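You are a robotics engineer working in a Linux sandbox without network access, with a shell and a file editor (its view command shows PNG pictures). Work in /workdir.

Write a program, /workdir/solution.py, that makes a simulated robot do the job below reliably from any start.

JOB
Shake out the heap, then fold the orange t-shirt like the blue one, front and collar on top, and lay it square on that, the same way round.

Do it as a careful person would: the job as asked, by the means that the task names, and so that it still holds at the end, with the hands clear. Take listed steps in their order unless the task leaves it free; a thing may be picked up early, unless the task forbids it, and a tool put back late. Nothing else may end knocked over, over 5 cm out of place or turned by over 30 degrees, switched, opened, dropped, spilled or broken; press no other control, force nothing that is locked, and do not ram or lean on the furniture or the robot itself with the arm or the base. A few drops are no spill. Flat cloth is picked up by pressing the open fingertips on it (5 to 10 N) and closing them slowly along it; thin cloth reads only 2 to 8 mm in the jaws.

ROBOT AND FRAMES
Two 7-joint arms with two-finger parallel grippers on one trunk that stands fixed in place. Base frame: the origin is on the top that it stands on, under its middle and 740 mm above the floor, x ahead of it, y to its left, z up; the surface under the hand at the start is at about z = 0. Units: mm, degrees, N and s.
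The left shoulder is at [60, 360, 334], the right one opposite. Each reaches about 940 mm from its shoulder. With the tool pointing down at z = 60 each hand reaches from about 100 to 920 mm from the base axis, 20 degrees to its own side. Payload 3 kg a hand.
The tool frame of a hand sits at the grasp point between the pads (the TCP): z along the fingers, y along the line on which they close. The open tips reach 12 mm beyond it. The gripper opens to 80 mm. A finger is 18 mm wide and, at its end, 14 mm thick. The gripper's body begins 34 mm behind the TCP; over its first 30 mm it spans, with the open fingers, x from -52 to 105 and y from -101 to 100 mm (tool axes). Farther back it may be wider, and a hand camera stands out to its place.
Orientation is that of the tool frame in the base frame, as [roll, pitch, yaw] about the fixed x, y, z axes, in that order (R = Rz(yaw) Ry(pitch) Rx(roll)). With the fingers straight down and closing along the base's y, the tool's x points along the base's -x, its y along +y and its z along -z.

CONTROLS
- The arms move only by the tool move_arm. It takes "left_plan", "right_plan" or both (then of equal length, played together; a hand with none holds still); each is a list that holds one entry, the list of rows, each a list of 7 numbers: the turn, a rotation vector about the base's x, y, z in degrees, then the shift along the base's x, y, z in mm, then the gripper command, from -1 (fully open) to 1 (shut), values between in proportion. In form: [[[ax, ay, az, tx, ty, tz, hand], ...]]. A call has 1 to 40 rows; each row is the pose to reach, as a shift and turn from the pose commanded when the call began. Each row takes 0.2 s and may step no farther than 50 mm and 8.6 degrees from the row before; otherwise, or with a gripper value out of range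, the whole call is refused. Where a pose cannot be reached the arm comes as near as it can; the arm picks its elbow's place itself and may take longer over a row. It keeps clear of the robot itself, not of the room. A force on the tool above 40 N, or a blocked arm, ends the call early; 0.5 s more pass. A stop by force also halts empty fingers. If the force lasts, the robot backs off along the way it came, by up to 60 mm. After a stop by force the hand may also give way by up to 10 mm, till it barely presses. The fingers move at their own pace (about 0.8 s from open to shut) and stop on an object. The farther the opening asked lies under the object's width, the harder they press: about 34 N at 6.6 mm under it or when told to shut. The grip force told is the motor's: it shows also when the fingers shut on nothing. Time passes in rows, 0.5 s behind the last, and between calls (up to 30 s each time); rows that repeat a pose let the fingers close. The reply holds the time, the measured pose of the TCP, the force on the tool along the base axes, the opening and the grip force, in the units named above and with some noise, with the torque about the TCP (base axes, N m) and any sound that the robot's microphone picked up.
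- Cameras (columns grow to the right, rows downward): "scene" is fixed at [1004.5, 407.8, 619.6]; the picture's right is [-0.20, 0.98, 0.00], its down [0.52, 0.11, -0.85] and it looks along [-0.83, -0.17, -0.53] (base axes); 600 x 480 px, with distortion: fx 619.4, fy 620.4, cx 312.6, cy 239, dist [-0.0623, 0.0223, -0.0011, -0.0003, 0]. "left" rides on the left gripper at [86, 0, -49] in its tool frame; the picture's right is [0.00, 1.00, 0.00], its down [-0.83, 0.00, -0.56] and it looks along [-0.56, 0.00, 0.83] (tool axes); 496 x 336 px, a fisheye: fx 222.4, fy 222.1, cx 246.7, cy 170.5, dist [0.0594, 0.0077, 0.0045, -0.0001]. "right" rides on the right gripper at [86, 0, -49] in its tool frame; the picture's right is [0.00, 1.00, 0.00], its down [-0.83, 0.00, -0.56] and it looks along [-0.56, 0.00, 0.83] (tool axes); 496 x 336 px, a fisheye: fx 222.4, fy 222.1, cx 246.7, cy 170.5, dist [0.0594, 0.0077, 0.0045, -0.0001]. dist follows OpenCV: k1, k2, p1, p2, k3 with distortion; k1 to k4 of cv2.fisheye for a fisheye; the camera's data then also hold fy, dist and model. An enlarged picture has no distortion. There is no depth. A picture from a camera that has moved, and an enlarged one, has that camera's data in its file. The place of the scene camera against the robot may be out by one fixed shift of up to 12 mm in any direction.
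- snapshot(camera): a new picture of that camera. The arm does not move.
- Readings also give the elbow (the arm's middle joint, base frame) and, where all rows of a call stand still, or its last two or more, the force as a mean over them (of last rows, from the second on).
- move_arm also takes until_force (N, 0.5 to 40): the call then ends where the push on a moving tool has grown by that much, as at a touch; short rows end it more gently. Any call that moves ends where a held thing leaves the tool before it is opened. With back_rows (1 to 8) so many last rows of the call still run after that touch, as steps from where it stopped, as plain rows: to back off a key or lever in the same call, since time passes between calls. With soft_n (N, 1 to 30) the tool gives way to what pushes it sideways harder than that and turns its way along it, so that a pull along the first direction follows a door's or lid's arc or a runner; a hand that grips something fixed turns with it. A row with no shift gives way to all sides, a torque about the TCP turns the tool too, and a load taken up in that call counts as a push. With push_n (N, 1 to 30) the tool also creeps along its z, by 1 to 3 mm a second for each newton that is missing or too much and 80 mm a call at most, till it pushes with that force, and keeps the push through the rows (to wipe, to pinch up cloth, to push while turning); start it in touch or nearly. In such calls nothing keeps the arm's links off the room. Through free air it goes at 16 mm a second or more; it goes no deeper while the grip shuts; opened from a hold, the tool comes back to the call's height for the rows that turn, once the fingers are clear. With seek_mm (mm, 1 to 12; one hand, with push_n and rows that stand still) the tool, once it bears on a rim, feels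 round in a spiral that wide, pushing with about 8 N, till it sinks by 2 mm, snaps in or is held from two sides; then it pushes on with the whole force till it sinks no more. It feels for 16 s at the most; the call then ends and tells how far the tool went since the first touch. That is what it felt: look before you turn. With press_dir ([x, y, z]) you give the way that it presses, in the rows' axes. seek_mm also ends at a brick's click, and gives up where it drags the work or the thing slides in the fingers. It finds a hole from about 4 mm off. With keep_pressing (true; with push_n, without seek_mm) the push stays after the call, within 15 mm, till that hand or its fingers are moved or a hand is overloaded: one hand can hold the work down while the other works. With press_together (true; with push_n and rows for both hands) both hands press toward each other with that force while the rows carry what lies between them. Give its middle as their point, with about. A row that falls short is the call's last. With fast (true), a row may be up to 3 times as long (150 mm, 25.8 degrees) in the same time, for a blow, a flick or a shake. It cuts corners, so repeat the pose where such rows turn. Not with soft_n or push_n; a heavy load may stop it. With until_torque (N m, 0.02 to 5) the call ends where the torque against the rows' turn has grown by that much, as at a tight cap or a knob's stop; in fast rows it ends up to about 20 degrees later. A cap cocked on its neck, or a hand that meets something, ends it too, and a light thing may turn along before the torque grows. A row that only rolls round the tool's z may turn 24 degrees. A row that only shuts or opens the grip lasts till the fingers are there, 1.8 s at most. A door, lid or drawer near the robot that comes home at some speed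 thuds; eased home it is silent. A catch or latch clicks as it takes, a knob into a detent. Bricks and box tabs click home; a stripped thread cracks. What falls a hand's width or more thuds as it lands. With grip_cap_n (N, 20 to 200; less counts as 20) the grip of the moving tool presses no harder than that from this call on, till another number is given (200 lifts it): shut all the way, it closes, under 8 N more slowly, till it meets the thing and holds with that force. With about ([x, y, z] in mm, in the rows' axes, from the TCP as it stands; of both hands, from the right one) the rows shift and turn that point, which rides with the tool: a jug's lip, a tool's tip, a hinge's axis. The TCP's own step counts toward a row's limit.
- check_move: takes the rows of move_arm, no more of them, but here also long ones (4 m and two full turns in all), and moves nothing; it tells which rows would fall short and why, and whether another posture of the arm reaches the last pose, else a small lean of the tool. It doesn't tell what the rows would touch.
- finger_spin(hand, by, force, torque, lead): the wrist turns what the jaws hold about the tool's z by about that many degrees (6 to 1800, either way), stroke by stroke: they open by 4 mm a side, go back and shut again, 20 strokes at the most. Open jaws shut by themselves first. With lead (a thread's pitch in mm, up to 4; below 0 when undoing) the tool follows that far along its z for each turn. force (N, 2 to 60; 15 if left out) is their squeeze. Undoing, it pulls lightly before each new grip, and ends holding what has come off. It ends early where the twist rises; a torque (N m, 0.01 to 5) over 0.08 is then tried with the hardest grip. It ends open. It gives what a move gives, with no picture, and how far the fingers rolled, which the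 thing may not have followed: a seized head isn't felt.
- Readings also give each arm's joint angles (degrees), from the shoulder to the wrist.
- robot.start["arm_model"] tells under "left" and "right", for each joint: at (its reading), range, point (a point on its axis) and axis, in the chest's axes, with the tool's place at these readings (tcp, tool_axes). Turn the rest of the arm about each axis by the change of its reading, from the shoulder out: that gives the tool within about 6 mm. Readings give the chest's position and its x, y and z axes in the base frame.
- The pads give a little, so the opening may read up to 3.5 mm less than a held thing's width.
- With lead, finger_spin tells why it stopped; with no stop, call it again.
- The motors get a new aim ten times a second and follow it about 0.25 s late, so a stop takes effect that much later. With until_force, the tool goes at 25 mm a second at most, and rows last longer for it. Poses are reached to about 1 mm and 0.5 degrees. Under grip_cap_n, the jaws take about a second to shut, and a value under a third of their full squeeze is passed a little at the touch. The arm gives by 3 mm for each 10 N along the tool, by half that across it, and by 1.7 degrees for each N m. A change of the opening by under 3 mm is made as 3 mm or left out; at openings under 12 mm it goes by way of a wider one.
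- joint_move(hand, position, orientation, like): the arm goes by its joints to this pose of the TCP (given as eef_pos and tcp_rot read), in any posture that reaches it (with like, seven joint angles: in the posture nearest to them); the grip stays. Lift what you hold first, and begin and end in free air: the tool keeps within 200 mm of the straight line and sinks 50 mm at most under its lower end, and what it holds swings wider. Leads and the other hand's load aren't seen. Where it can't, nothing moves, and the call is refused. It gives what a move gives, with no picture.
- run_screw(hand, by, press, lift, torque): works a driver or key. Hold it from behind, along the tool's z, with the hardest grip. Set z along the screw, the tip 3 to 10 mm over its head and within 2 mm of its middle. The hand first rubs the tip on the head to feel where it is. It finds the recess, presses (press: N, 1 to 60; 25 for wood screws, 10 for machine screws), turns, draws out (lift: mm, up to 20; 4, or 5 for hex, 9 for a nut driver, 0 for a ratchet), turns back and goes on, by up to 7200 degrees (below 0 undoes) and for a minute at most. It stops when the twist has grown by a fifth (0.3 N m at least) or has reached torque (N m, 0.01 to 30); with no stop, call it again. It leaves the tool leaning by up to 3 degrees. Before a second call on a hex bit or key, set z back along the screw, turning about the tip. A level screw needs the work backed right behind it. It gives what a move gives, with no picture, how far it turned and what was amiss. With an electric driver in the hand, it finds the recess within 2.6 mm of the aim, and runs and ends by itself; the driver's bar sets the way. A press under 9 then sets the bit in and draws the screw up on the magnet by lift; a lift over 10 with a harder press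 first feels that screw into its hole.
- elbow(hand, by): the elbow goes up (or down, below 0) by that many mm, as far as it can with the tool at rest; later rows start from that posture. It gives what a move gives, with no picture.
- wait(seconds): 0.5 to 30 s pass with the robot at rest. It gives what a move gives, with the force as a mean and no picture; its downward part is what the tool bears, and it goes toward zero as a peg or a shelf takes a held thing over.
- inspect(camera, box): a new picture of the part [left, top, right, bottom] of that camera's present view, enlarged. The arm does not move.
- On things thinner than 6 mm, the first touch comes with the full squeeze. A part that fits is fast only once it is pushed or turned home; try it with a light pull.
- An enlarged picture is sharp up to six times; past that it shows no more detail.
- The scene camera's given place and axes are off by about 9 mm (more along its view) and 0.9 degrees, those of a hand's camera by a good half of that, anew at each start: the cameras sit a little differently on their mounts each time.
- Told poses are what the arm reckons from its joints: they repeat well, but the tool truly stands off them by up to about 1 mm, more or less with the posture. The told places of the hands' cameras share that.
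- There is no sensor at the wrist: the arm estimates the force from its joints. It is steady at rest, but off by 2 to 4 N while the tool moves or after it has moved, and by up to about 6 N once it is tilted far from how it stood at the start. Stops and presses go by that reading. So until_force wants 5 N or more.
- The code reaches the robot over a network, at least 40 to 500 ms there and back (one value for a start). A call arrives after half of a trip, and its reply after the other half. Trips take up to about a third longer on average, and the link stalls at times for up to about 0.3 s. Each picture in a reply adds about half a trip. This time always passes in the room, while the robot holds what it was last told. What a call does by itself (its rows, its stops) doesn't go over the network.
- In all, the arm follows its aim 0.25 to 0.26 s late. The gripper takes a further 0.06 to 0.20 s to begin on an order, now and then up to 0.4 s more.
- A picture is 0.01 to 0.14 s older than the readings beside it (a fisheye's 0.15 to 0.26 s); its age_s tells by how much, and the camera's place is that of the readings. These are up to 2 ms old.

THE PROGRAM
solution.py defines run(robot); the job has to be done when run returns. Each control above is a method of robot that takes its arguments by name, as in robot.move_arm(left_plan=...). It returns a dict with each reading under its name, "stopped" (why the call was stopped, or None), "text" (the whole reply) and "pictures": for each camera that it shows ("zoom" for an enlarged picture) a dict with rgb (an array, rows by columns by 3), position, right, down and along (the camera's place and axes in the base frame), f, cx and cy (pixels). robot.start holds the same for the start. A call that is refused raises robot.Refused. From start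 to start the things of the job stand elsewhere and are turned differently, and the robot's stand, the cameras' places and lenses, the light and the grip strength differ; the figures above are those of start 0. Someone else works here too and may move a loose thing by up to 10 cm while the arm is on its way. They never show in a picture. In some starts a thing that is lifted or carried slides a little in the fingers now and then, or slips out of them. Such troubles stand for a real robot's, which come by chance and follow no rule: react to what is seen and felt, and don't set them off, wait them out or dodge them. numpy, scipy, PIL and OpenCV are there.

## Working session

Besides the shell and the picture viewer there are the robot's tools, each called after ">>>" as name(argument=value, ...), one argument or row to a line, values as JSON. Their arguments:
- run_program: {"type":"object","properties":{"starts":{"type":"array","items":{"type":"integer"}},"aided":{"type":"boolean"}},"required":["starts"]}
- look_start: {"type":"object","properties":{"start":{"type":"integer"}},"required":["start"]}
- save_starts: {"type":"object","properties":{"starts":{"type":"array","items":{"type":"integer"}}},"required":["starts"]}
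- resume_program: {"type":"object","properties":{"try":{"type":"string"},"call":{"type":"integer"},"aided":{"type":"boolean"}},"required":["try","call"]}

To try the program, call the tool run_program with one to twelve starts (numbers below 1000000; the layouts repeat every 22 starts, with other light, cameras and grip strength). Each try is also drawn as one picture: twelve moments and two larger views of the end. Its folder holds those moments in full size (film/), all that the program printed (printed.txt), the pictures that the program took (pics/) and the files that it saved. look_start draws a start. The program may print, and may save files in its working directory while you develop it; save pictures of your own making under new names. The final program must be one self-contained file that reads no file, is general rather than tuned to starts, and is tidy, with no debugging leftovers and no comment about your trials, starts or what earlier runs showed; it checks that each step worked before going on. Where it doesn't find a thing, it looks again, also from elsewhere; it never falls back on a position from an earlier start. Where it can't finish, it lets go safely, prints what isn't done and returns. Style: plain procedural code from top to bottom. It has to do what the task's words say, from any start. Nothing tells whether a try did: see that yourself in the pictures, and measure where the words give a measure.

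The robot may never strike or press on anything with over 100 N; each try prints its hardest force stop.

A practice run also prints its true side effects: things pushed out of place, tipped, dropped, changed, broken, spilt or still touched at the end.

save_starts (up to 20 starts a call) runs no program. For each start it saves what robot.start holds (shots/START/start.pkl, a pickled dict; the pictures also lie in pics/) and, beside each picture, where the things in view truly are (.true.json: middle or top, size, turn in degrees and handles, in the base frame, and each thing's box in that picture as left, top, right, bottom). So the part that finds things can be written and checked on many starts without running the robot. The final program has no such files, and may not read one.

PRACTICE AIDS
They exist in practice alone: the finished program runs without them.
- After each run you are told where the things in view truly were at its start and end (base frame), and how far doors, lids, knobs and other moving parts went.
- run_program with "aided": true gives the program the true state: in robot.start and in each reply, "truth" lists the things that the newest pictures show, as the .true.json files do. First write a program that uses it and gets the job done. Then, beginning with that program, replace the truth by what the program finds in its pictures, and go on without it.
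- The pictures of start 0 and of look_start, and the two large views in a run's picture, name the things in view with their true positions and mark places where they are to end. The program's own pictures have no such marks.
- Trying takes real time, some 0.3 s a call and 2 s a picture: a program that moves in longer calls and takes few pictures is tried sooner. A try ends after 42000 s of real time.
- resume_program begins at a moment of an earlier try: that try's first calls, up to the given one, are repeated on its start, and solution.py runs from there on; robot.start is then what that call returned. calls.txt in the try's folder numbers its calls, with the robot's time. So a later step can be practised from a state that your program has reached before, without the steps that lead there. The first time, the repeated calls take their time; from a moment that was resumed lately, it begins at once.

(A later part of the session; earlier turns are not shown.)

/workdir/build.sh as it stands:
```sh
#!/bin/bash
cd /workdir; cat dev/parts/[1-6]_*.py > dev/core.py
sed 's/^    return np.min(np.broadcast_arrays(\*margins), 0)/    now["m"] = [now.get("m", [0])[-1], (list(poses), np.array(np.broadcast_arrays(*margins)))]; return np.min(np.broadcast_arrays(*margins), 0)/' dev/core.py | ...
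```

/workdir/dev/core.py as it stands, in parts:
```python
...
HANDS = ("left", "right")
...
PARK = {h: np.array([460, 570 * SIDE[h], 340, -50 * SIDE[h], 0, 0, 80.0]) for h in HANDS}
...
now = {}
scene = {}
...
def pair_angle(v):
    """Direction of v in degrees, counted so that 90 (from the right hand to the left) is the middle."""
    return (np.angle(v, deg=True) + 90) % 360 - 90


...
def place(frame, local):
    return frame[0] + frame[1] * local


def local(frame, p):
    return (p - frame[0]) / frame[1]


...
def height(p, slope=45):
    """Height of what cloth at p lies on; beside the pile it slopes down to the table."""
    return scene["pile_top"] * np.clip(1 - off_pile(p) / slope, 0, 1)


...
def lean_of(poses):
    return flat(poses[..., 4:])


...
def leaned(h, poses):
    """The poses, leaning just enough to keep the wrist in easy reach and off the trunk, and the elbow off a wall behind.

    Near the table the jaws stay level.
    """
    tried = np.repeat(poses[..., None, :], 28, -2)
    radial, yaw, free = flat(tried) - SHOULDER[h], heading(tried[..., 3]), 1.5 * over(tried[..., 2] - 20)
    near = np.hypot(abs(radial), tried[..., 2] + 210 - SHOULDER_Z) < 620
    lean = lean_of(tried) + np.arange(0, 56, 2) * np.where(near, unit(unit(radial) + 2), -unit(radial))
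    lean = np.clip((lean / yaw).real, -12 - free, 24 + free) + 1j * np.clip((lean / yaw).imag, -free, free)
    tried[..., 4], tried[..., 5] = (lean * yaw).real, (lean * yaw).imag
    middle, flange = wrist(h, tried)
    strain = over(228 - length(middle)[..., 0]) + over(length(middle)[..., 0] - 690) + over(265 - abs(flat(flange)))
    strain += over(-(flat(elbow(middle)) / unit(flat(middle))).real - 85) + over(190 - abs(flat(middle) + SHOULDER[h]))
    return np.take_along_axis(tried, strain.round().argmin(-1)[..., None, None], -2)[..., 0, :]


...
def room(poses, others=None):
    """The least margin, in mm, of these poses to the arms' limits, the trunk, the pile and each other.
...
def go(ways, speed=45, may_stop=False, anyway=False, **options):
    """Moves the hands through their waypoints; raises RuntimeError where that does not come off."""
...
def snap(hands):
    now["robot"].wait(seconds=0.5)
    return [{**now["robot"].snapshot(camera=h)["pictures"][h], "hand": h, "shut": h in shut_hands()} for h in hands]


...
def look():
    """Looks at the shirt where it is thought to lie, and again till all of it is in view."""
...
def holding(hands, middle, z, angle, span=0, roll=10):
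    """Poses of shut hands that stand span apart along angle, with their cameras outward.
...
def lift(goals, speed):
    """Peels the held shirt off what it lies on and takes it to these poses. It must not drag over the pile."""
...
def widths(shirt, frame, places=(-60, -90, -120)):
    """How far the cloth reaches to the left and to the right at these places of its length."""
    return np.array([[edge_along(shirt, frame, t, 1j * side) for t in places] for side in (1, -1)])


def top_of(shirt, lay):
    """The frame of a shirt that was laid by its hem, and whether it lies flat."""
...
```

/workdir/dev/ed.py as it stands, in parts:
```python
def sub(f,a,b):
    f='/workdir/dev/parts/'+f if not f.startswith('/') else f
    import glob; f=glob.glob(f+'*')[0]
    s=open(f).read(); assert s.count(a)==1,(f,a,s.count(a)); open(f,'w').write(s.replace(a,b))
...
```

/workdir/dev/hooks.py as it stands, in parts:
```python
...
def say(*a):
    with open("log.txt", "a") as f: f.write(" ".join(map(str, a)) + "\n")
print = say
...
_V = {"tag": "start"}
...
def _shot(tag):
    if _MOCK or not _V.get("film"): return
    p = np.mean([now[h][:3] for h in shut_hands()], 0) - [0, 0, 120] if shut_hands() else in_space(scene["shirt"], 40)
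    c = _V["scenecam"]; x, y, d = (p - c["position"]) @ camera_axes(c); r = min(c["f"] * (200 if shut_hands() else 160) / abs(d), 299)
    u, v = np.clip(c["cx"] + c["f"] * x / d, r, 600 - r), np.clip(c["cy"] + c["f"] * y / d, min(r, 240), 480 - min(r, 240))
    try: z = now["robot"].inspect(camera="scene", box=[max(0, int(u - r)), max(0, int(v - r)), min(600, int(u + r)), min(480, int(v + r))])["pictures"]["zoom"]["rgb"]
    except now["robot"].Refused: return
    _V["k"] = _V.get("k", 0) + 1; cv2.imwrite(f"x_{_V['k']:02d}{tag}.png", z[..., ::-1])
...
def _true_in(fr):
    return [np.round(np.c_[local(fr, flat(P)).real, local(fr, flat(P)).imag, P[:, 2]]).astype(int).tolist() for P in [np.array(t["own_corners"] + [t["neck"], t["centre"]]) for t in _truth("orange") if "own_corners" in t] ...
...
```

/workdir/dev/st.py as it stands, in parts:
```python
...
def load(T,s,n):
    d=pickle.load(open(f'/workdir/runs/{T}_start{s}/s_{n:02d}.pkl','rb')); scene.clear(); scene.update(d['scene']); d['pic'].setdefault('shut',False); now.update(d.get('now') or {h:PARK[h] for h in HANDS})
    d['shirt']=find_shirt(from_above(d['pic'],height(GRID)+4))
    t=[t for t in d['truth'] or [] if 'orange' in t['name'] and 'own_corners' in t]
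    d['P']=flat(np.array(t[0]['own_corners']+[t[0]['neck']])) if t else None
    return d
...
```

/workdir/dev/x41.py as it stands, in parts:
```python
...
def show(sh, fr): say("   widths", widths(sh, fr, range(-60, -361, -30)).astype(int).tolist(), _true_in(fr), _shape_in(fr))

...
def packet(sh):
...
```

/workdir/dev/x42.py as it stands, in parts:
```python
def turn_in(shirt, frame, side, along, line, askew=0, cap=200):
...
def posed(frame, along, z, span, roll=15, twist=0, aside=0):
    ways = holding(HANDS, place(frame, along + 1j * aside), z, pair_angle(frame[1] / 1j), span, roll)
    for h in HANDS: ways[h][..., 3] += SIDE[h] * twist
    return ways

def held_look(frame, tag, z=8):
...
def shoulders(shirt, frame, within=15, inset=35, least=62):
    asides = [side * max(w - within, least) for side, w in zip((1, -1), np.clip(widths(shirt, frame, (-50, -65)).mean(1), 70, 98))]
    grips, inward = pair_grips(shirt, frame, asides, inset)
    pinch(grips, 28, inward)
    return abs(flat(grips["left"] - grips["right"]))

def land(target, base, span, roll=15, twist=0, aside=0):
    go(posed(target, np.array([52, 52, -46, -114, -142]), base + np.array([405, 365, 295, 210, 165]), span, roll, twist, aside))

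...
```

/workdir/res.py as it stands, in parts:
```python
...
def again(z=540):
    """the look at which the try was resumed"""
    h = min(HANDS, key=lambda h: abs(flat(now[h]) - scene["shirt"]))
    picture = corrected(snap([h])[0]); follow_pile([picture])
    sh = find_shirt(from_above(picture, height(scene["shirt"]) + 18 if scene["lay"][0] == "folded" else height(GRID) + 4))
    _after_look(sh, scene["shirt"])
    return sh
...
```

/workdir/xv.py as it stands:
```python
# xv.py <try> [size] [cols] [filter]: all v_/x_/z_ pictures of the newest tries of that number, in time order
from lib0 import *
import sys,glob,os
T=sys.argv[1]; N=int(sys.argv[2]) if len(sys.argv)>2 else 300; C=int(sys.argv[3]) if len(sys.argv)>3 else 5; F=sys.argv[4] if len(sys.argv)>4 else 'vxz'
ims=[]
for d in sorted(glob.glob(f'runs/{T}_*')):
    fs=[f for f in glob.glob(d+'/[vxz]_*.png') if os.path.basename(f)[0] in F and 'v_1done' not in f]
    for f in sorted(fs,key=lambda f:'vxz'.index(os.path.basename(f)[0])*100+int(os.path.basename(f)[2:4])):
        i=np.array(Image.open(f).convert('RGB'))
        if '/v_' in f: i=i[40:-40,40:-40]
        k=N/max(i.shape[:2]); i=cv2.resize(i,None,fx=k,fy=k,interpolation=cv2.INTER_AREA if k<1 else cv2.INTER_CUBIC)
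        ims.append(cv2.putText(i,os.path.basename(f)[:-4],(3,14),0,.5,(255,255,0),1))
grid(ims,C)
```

>>> resume_program(
  try="040_start1132",
  call=61,
  aided=true,
)

```text
start 1132: the program ran to its end; ended at 228 s after 55 calls; force stops 0; side effects: none; picture: runs/043_start1132/film.png
truly, at the start (base frame, mm): orange t-shirt middle [363.0, 434.0, 33.0], its own corners (two of the hem, then the upper outer ends) [[416.0, 344.0, 3.0], [404.0, 433.0, 1.0], [422.0, 515.0, 4.0], [277.0, 381.0, 1.0]], the middle of its top edge [305.0, 517.0, 11.0], 23% lying open; folded blue t-shirt middle [584.0, 299.0, 30.0], turned 175.0 degrees; folded yellow t-shirt middle [589.0, 294.0, 10.0], turned 172.0 degrees; sewing board middle [592.0, 130.0, -157.0], turned -90.0 degrees
truly, at the end (base frame, mm): orange t-shirt middle [413.0, -45.0, 15.0], its own corners (two of the hem, then the upper outer ends) [[322.0, -76.0, 9.0], [340.0, -33.0, 7.0], [402.0, 59.0, 6.0], [366.0, -40.0, 24.0]], the middle of its top edge [360.0, -30.0, 27.0], 25% lying open; folded blue t-shirt middle [584.0, 299.0, 30.0], turned 175.0 degrees
```

```bash
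cd /workdir; cut -c1-300 runs/043_start1132/log.txt | grep -v "^   pile\|blue at\|fit 88\|top "; python3 xv.py 043 260 6
```

```text
L1 t=129 c=2 real=2 step=resumed mid (515,-35) area 109 print 0 whole True held []
   pinch t=142 c=7 l[607, 125, 14, -1, 0, 0] op 1.8 [z15.5 F2 [z15.4 F3
   release t=144 c=8 l[621, -51, 30, -1, 0, 0] op 1.8
   pinch t=159 c=14 r[603, -188, 16, 179, 0, 0] op 3.2 [z17.1 F6 [z17.0 F5
   release t=161 c=15 r[621, -58, 30, 179, 0, 0] op 3.2
L2 t=165 c=19 real=200 step=sleeve mid (508,-47) area 65 print 0 whole True held []
   widths [[87, 87, 84, 81, 78, 76, 90, 102, 117, 112, 0], [91, 86, 87, 85, 80, 98, 118, 134, 149, 97, 0]] [[[-289, -144, 19], [-316, 106, 8], [-65, 16, 21], [-50, -1, 35], [-11, 0, 5], [-166, -5, 10]]] [([[-318, 122, 6], [-307, -143, 2], [-30, -88, 13], [-15, 79, 9]], 39.0, 0.53)]
   pinch t=182 c=26 l[655, 29, 16, -93, 1, 10] op 3.2 r[647, -119, 18, 87, -1, -10] op 3.2 [z17.6 F3 [z18.1 F4 [z18.9 F3 [z18.9 F2
   hang [[[87, 0, 74], [58, 1, 68], [23, -104, 322], [4, -6, 348], [-29, -3, 385], [15, 0, 252]]]
    mid t=192 c=34 [[[95, 41, 7], [75, -11, 11], [-110, -95, 77], [-147, -5, 104], [-172, -3, 144], [-77, 1, 55]]]
   release t=195 c=35 l[376, 39, 40, -90, 0, 13] op 3.2 r[376, -119, 40, 90, 0, -6] op 3.0
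L3 t=204 c=42 real=509 step=folded mid (412,-43) area 29 print 4275 whole True held []
   packet (414,-40)@178 (181,191) fill 0.82 in pile (350,-133)@-86 [[[90, 38, 9], [72, -7, 10], [15, -97, 7], [49, 3, 26], [48, -5, 33], [0, 5, 17]]] [([[81, -82, 18], [84, 84, 15], [-85, 70, 10], [-89, -65, 11]], 62.0, 0.24)]
L4 t=227 c=54 real=618 step=folded mid (413,-42) area 29 print 4312 whole True held []
   packet (414,-39)@178 (182,193) fill 0.83 in pile (348,-133)@-87 [[[91, 41, 9], [75, -2, 7], [17, -97, 6], [48, 4, 24], [55, -6, 27], [1, 7, 15]]] [([[86, -76, 5], [83, 87, 12], [-86, 71, 9], [-88, -64, 10]], 59.0, 0.25)]
end t=227 c=55 real=619
```

View /tmp/m.png

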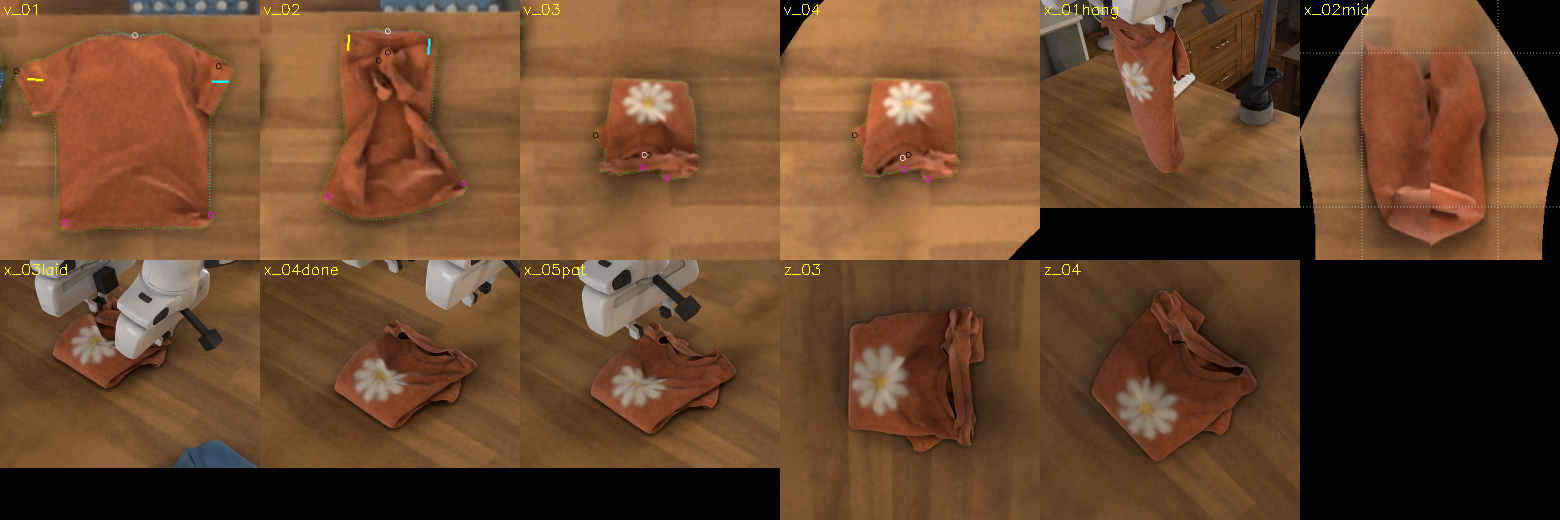

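```bash
cd /workdir
cat >> dev/x42.py <<'E'

def finish2(target, base, span, end=44, last=42, low=29, back=14, far=104):
    go(posed(target, np.array([-112, -42, 12, end]), base + np.array([180, 160, 108, last]), span + np.array([3, 6, 10, 10])))
    scene["shirt"] = target[0]
    _shot("laid")
    way = posed(target, np.array([end - 4, end - back, end - back, end - back, (end + far) / 2, far, far, far]),
                base + np.array([last, last, last, low, low, low, 80, 140]), span + 10)
    for h in HANDS: way[h][:, 6] = [12] + [24] * 7
    go(way, anyway=True)
    _shot("done")
    scene["lay"] = "folded", None
E
cat > dev/x42r.py <<'E'
def experiment():
    sh = again(); fr, ok = top_of(sh, scene["lay"][1])
    scene["lay"] = "face down", fr
    _V["tag"] = "sleeve"
    for side in (-1, 1):
        turn_in(sh, fr, side, -105, 87, 10, 230)
    sh = look(); show(sh, fr)
    _V["tag"] = "folded"
    span = shoulders(sh, fr, inset=32)
    target = (420 - 40j, -1 + 0j)
    scene["lay"] = None, None
    lift(posed(target, 52, 405, span), 45)
    say("   hang", [snap(["left"]), _true_in((place(target, 52), target[1]))][1])
    land(target, 0, span)
    held_look(target, "mid")
    finish2(target, 0, span)
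    sh = look(); pf = packet(sh)
E
python3 res.py 040:1132:5 -- dev/x41.py dev/x42.py dev/x42r.py
```

```text
1266 dev/core.py
040_start1132 call 61
```

>>> resume_program(
  try="040_start1132",
  call=61,
  aided=true,
)

```text
start 1132: the program ran to its end; ended at 207 s after 43 calls; force stops 0; side effects: none; picture: runs/044_start1132/film.png
truly, at the start (base frame, mm): orange t-shirt middle [363.0, 434.0, 33.0], its own corners (two of the hem, then the upper outer ends) [[416.0, 344.0, 3.0], [404.0, 433.0, 1.0], [422.0, 515.0, 4.0], [277.0, 381.0, 1.0]], the middle of its top edge [305.0, 517.0, 11.0], 23% lying open; folded blue t-shirt middle [584.0, 299.0, 30.0], turned 175.0 degrees; folded yellow t-shirt middle [589.0, 294.0, 10.0], turned 172.0 degrees; sewing board middle [592.0, 130.0, -157.0], turned -90.0 degrees
truly, at the end (base frame, mm): orange t-shirt middle [426.0, -40.0, 14.0], its own corners (two of the hem, then the upper outer ends) [[345.0, -74.0, 6.0], [362.0, -16.0, 11.0], [392.0, -57.0, 7.0], [436.0, -48.0, 14.0]], the middle of its top edge [312.0, -38.0, 2.0], 31% lying open; folded blue t-shirt middle [584.0, 299.0, 30.0], turned 175.0 degrees; folded yellow t-shirt middle [589.0, 294.0, 10.0], turned 172.0 degrees
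```

```bash
cd /workdir; cut -c1-300 runs/044_start1132/log.txt | grep -v "^   pile\|blue at\|fit 88\|top "; rm runs/044_start1132/v_01.png; python3 xv.py 044 260 7
```

```text
L1 t=129 c=2 real=2 step=resumed mid (515,-35) area 109 print 0 whole True held []
   pinch t=139 c=6 r[593, -185, 16, 179, 0, 0] op 4.6 [z17.1 F4 [z17.4 F5
   release t=141 c=7 r[605, -63, 30, 179, 0, 0] op 4.4
   pinch t=155 c=13 l[597, 139, 15, -1, 0, 0] op 1.8 [z16.1 F2 [z15.1 F2
   release t=157 c=14 l[605, -63, 30, -1, 0, 0] op 1.8
L2 t=166 c=19 real=196 step=sleeve mid (505,-43) area 67 print 0 whole True held []
   widths [[90, 87, 87, 84, 83, 83, 93, 110, 122, 127, 31], [91, 89, 87, 85, 80, 93, 111, 129, 142, 109, 2]] [[[-299, -139, 19], [-322, 116, 9], [-109, -8, 27], [-63, -10, 21], [-12, -1, 5], [-171, -3, 10]]] [([[-323, 130, 2], [-317, -137, 3], [-32, -90, 17], [-25, 83, 19]], 40.0, 0.54)]
   pinch t=184 c=26 l[655, 31, 17, -91, 0, 10] op 4.4 r[652, -120, 17, 89, 0, -10] op 1.8 [z17.8 F2 [z17.7 F2 [z18.4 F3 [z18.0 F3
   hang [[[35, 16, 50], [28, -22, 63], [0, 15, 325], [-3, 19, 287], [-18, -7, 385], [12, 1, 242]]]
    mid t=193 c=34 [[[70, 31, 15], [49, -32, 15], [-139, 14, 85], [-138, 20, 47], [-161, -7, 144], [-88, 0, 48]]]
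L3 t=206 c=42 real=512 step=folded mid (416,-38) area 36 print 4450 whole True held []
   packet (414,-40)@180 (205,192) fill 0.91 in pile (348,-138)@-85 [[[69, 34, 6], [52, -24, 11], [22, 17, 7], [-22, 8, 14], [102, -2, 2], [-12, 0, 14]]] [([[-99, -90, 13], [85, -85, 4], [76, 82, 8], [-95, 70, 24]], 45.0, 0.31)]
end t=206 c=43 real=513
```

View /tmp/m.png

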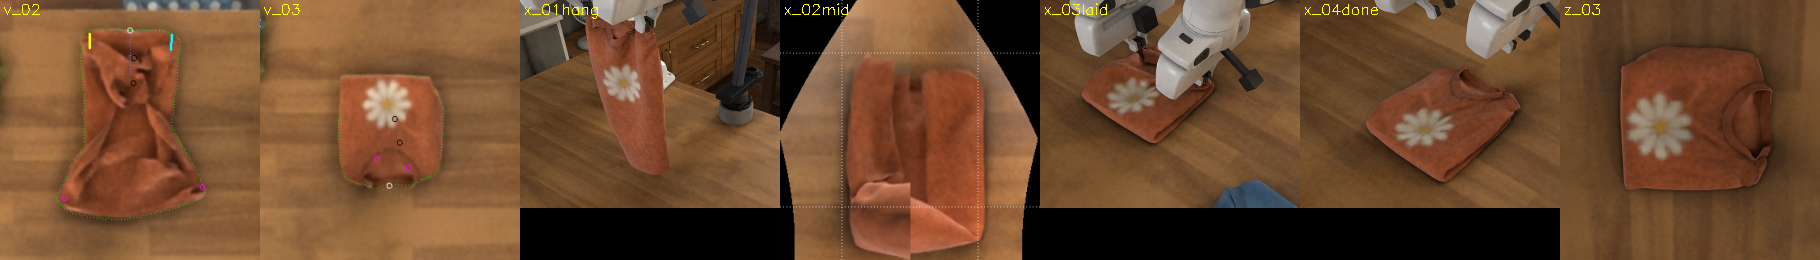

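```bash
cd /workdir; ls runs | tail -4
```

```text
041_start1132
042_start1132
043_start1132
044_start1132
```

```bash
cd /workdir
cat > dev/t14.py <<'E'
exec(open('/workdir/dev/st.py').read())
for T in ('039','040'):
  for f in sorted(glob.glob(f'/workdir/runs/{T}_start*/log.txt')):
    s=f.split('start')[-1].split('/')[0]; txt=open(f).read()
    Ls=list(re.finditer(r'^L(\d+) .*step=(\w+)',txt,re.M))
    for a,b,c in zip(Ls,Ls[1:],Ls[2:]+[None]):
        if a[2]=='hem' and b[2]=='sleeve':
            d=load(T,s,int(b[1])); fr=scene['lay'][1]; seg=txt[a.end():b.start()]
            P=[local(fr,int(x)+1j*int(y)) for x,y in re.findall(r'(?:pinch|release) t=\d+ c=\d+ [lr]\[(-?\d+), (-?\d+)',seg)]
            w=widths(d['shirt'],fr,(-50,-80,-110,-140))
            print(T,s,'h',height(place(fr,np.array([-60,-105]))).round(),[(round(p.real),round(p.imag)) for p in P],'pred',[round(abs(P[i].imag+P[i+1].imag)/2+6) for i in range(0,len(P)-1,2)],w.astype(int).tolist())
E
python3 dev/t14.py
```

```text
039 1100 h [42. 42.] [(-98, 126), (-98, 10), (-100, -168), (-100, -8)] pred [74, 94] [[93, 99, 87, 90], [97, 99, 105, 100]]
039 1107 h [41. 41.] [(-98, 118), (-98, 18), (-100, -168), (-100, -8)] pred [74, 94] [[115, 102, 114, 111], [101, 104, 102, 97]]
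040 1123 h [0. 0.] [(-100, 169), (-100, 8), (-88, -168), (-88, -8)] pred [94, 94] [[87, 95, 95, 95], [96, 96, 97, 97]]
040 1124 h [0. 0.] [(-100, 168), (-100, 8), (-88, -150), (-88, -8)] pred [94, 85] [[94, 95, 96, 95], [80, 81, 85, 84]]
040 1126 h [0. 0.] [(-98, 168), (-98, 8), (-88, -168), (-88, -8)] pred [94, 94] [[90, 93, 94, 92], [95, 96, 96, 92]]
040 1129 h [41. 41.] [(-100, 150), (-100, 8), (-88, -145), (-88, -8)] pred [85, 83] [[107, 111, 96, 92], [96, 96, 90, 82]]
040 1132 h [0. 0.] [(-98, 168), (-98, 8), (-88, -150), (-88, -8)] pred [94, 85] [[91, 94, 93, 96], [87, 87, 88, 88]]
040 1133 h [0. 0.] [(-100, 168), (-100, 8), (-88, -152), (-88, -8)] pred [94, 86] [[101, 104, 102, 102], [81, 85, 85, 87]]
040 1134 h [40. 40.] [(-100, 159), (-100, 8), (-98, -151), (-98, -8)] pred [89, 85] [[112, 114, 112, 112], [93, 103, 100, 95]]
040 1136 h [41. 41.] [(-78, 159), (-78, 8), (-100, -143), (-100, -8)] pred [90, 81] [[102, 99, 93, 95], [87, 97, 93, 96]]
040 1139 h [0. 0.] [(-98, 168), (-98, 8), (-100, -168), (-100, -9)] pred [94, 94] [[85, 93, 96, 96], [72, 83, 88, 90]]
```

```bash
cd /workdir; cat dev/ed.py; python3 - <<'E'
import sys; sys.path.insert(0,'/workdir/dev')
from ed import *
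sub('2_','poses[..., None, :], 28, -2','poses[..., None, :], 32, -2')
sub('2_','np.arange(0, 56, 2)','np.arange(0, 64, 2)')
E
./build.sh; cat > dev/t13.py <<'E'
exec(open('/workdir/dev/st.py').read())
SC=pickle.load(open('/workdir/dev/scenes_all.pkl','rb'))
names=lambda hs:["arms"]+[h+x for h in hs for x in ("near","far","twist","wristpole","trunk","pile")]
for L in (1,2,10,17):
    scene.clear(); scene.update(SC[L]); now.update({h:PARK[h] for h in HANDS}); scene['pile_top']=41
    print('L',L)
    for al,z in ((52,405),(52,365),(-60,260),(-60,165),(-40,165),(-20,165),(0,165),(20,165),(12,108),(44,42),(30,29),(92,29),(92,140)):
        w=holding(HANDS,place(scene['pile'],al),z+41,pair_angle(scene['pile'][1]/1j),140,15)
        r=room(w); hs,m=now['m']; m=m.ravel()
        print(f'  {al:4d} {z:4d} room {float(r):5.0f}',{n:round(v) for n,v in zip(names(hs),m) if v<25},{h[0]:np.round(lean_of(leaned(h,w[h]))/scene['pile'][1]) for h in HANDS})
E
python3 dev/t13.py
```

```text
def sub(f,a,b):
    f='/workdir/dev/parts/'+f if not f.startswith('/') else f
    import glob; f=glob.glob(f+'*')[0]
    s=open(f).read(); assert s.count(a)==1,(f,a,s.count(a)); open(f,'w').write(s.replace(a,b))
def between(f,a,b,new):
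    import glob; f=glob.glob('/workdir/dev/parts/'+f+'*')[0]
    s=open(f).read(); assert s.count(a)==1,(a,s.count(a)); i=s.index(a); j=s.index(b,i+1) if b else len(s); open(f,'w').write(s[:i]+new+s[j:])
1266 dev/core.py
L 1
    52  405 room   -53 {'arms': -53} {'l': np.complex128(16-33j), 'r': np.complex128(-42+9j)}
    52  365 room   -51 {'arms': -51} {'l': np.complex128(13-30j), 'r': np.complex128(-42+9j)}
   -60  260 room   -34 {'arms': -34} {'l': np.complex128(37-51j), 'r': np.complex128(-8+13j)}
   -60  165 room   -47 {'arms': -47, 'leftfar': 16} {'l': np.complex128(34-49j), 'r': np.complex128(-0+15j)}
   -40  165 room   -41 {'arms': -41} {'l': np.complex128(27-42j), 'r': np.complex128(-0+15j)}
   -20  165 room   -39 {'arms': -39} {'l': np.complex128(19-35j), 'r': np.complex128(-4+12j)}
     0  165 room   -49 {'arms': -49} {'l': np.complex128(15-31j), 'r': np.complex128(-12+9j)}
    20  165 room   -57 {'arms': -57} {'l': np.complex128(11-27j), 'r': np.complex128(-20+6j)}
    12  108 room   -56 {'arms': -56} {'l': np.complex128(12-28j), 'r': np.complex128(-18-0j)}
    44   42 room   -82 {'arms': -82} {'l': np.complex128(8-24j), 'r': np.complex128(-28-4j)}
    30   29 room   -68 {'arms': -68} {'l': np.complex128(12-28j), 'r': np.complex128(-24-4j)}
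    92   29 room  -105 {'arms': -105, 'lefttrunk': 19, 'rightpile': -5} {'l': np.complex128(1-17j), 'r': np.complex128(-40-4j)}
    92  140 room   -87 {'arms': -87, 'lefttrunk': 24} {'l': np.complex128(-15j), 'r': np.complex128(-40-4j)}
L 2
    52  405 room    13 {'arms': 13} {'l': np.complex128(20-24j), 'r': np.complex128(-43-14j)}
    52  365 room    17 {'arms': 17} {'l': np.complex128(16-22j), 'r': np.complex128(-43-14j)}
   -60  260 room    29 {} {'l': np.complex128(58-37j), 'r': np.complex128(-12+7j)}
   -60  165 room    11 {'leftfar': 11} {'l': np.complex128(48-34j), 'r': np.complex128(15j)}
   -40  165 room    34 {} {'l': np.complex128(39-30j), 'r': np.complex128(15j)}
   -20  165 room    34 {} {'l': np.complex128(28-26j), 'r': np.complex128(-10+7j)}
     0  165 room    34 {} {'l': np.complex128(20-23j), 'r': np.complex128(-15+1j)}
    20  165 room    20 {'arms': 20} {'l': np.complex128(15-21j), 'r': np.complex128(-20-4j)}
    12  108 room    15 {'arms': 15} {'l': np.complex128(17-22j), 'r': np.complex128(-13-6j)}
    44   42 room   -17 {'arms': -17} {'l': np.complex128(9-19j), 'r': np.complex128(-22-14j)}
    30   29 room    -1 {'arms': -1} {'l': np.complex128(13-21j), 'r': np.complex128(-17-11j)}
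    92   29 room   -47 {'arms': -47} {'l': np.complex128(-0-15j), 'r': np.complex128(-30-20j)}
    92  140 room   -53 {'arms': -53} {'l': np.complex128(-0-15j), 'r': np.complex128(-30-20j)}
L 10
    52  405 room   -32 {'arms': -32} {'l': np.complex128(-15j), 'r': np.complex128(34-13j)}
    52  365 room   -25 {'arms': -25} {'l': np.complex128(-15j), 'r': np.complex128(31-10j)}
   -60  260 room   -27 {'arms': -27, 'rightfar': -2} {'l': np.complex128(-15j), 'r': np.complex128(51-20j)}
   -60  165 room   -30 {'arms': -30, 'rightfar': -9} {'l': np.complex128(-15j), 'r': np.complex128(51-20j)}
   -40  165 room   -32 {'arms': -32, 'rightfar': 24} {'l': np.complex128(-15j), 'r': np.complex128(51-21j)}
   -20  165 room   -36 {'arms': -36} {'l': np.complex128(-15j), 'r': np.complex128(42-15j)}
     0  165 room   -30 {'arms': -30} {'l': np.complex128(-15j), 'r': np.complex128(35-11j)}
    20  165 room   -17 {'arms': -17} {'l': np.complex128(-15j), 'r': np.complex128(29-7j)}
    12  108 room   -25 {'arms': -25} {'l': np.complex128(-15j), 'r': np.complex128(32-9j)}
    44   42 room   -10 {'arms': -10} {'l': np.complex128(-15j), 'r': np.complex128(25-5j)}
    30   29 room   -23 {'arms': -23} {'l': np.complex128(-15j), 'r': np.complex128(30-8j)}
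    92   29 room   -16 {'arms': -16} {'l': np.complex128(-15j), 'r': np.complex128(15+2j)}
    92  140 room   -13 {'arms': -13} {'l': np.complex128(-15j), 'r': np.complex128(15+2j)}
L 17
    52  405 room    41 {} {'l': np.complex128(36-32j), 'r': np.complex128(-28-1j)}
    52  365 room    32 {} {'l': np.complex128(31-29j), 'r': np.complex128(-28-1j)}
   -60  260 room   -79 {'leftfar': -79} {'l': np.complex128(56-38j), 'r': np.complex128(-0+15j)}
   -60  165 room   -95 {'leftfar': -95} {'l': np.complex128(50-35j), 'r': np.complex128(-0+15j)}
   -40  165 room   -59 {'leftfar': -59} {'l': np.complex128(48-35j), 'r': np.complex128(-0+15j)}
   -20  165 room   -22 {'leftfar': -22} {'l': np.complex128(48-35j), 'r': np.complex128(-0+15j)}
     0  165 room    15 {'leftfar': 15} {'l': np.complex128(50-37j), 'r': np.complex128(-0+15j)}
    20  165 room    33 {} {'l': np.complex128(37-31j), 'r': np.complex128(-0+15j)}
    12  108 room    18 {'leftfar': 18} {'l': np.complex128(46-35j), 'r': np.complex128(-0+11j)}
    44   42 room    33 {} {'l': np.complex128(33-30j), 'r': np.complex128(-5-3j)}
    30   29 room    11 {'leftfar': 11} {'l': np.complex128(42-34j), 'r': np.complex128(-0-0j)}
    92   29 room     3 {'arms': 3} {'l': np.complex128(13-21j), 'r': np.complex128(-16-9j)}
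    92  140 room     9 {'arms': 9} {'l': np.complex128(11-20j), 'r': np.complex128(-17-5j)}
```

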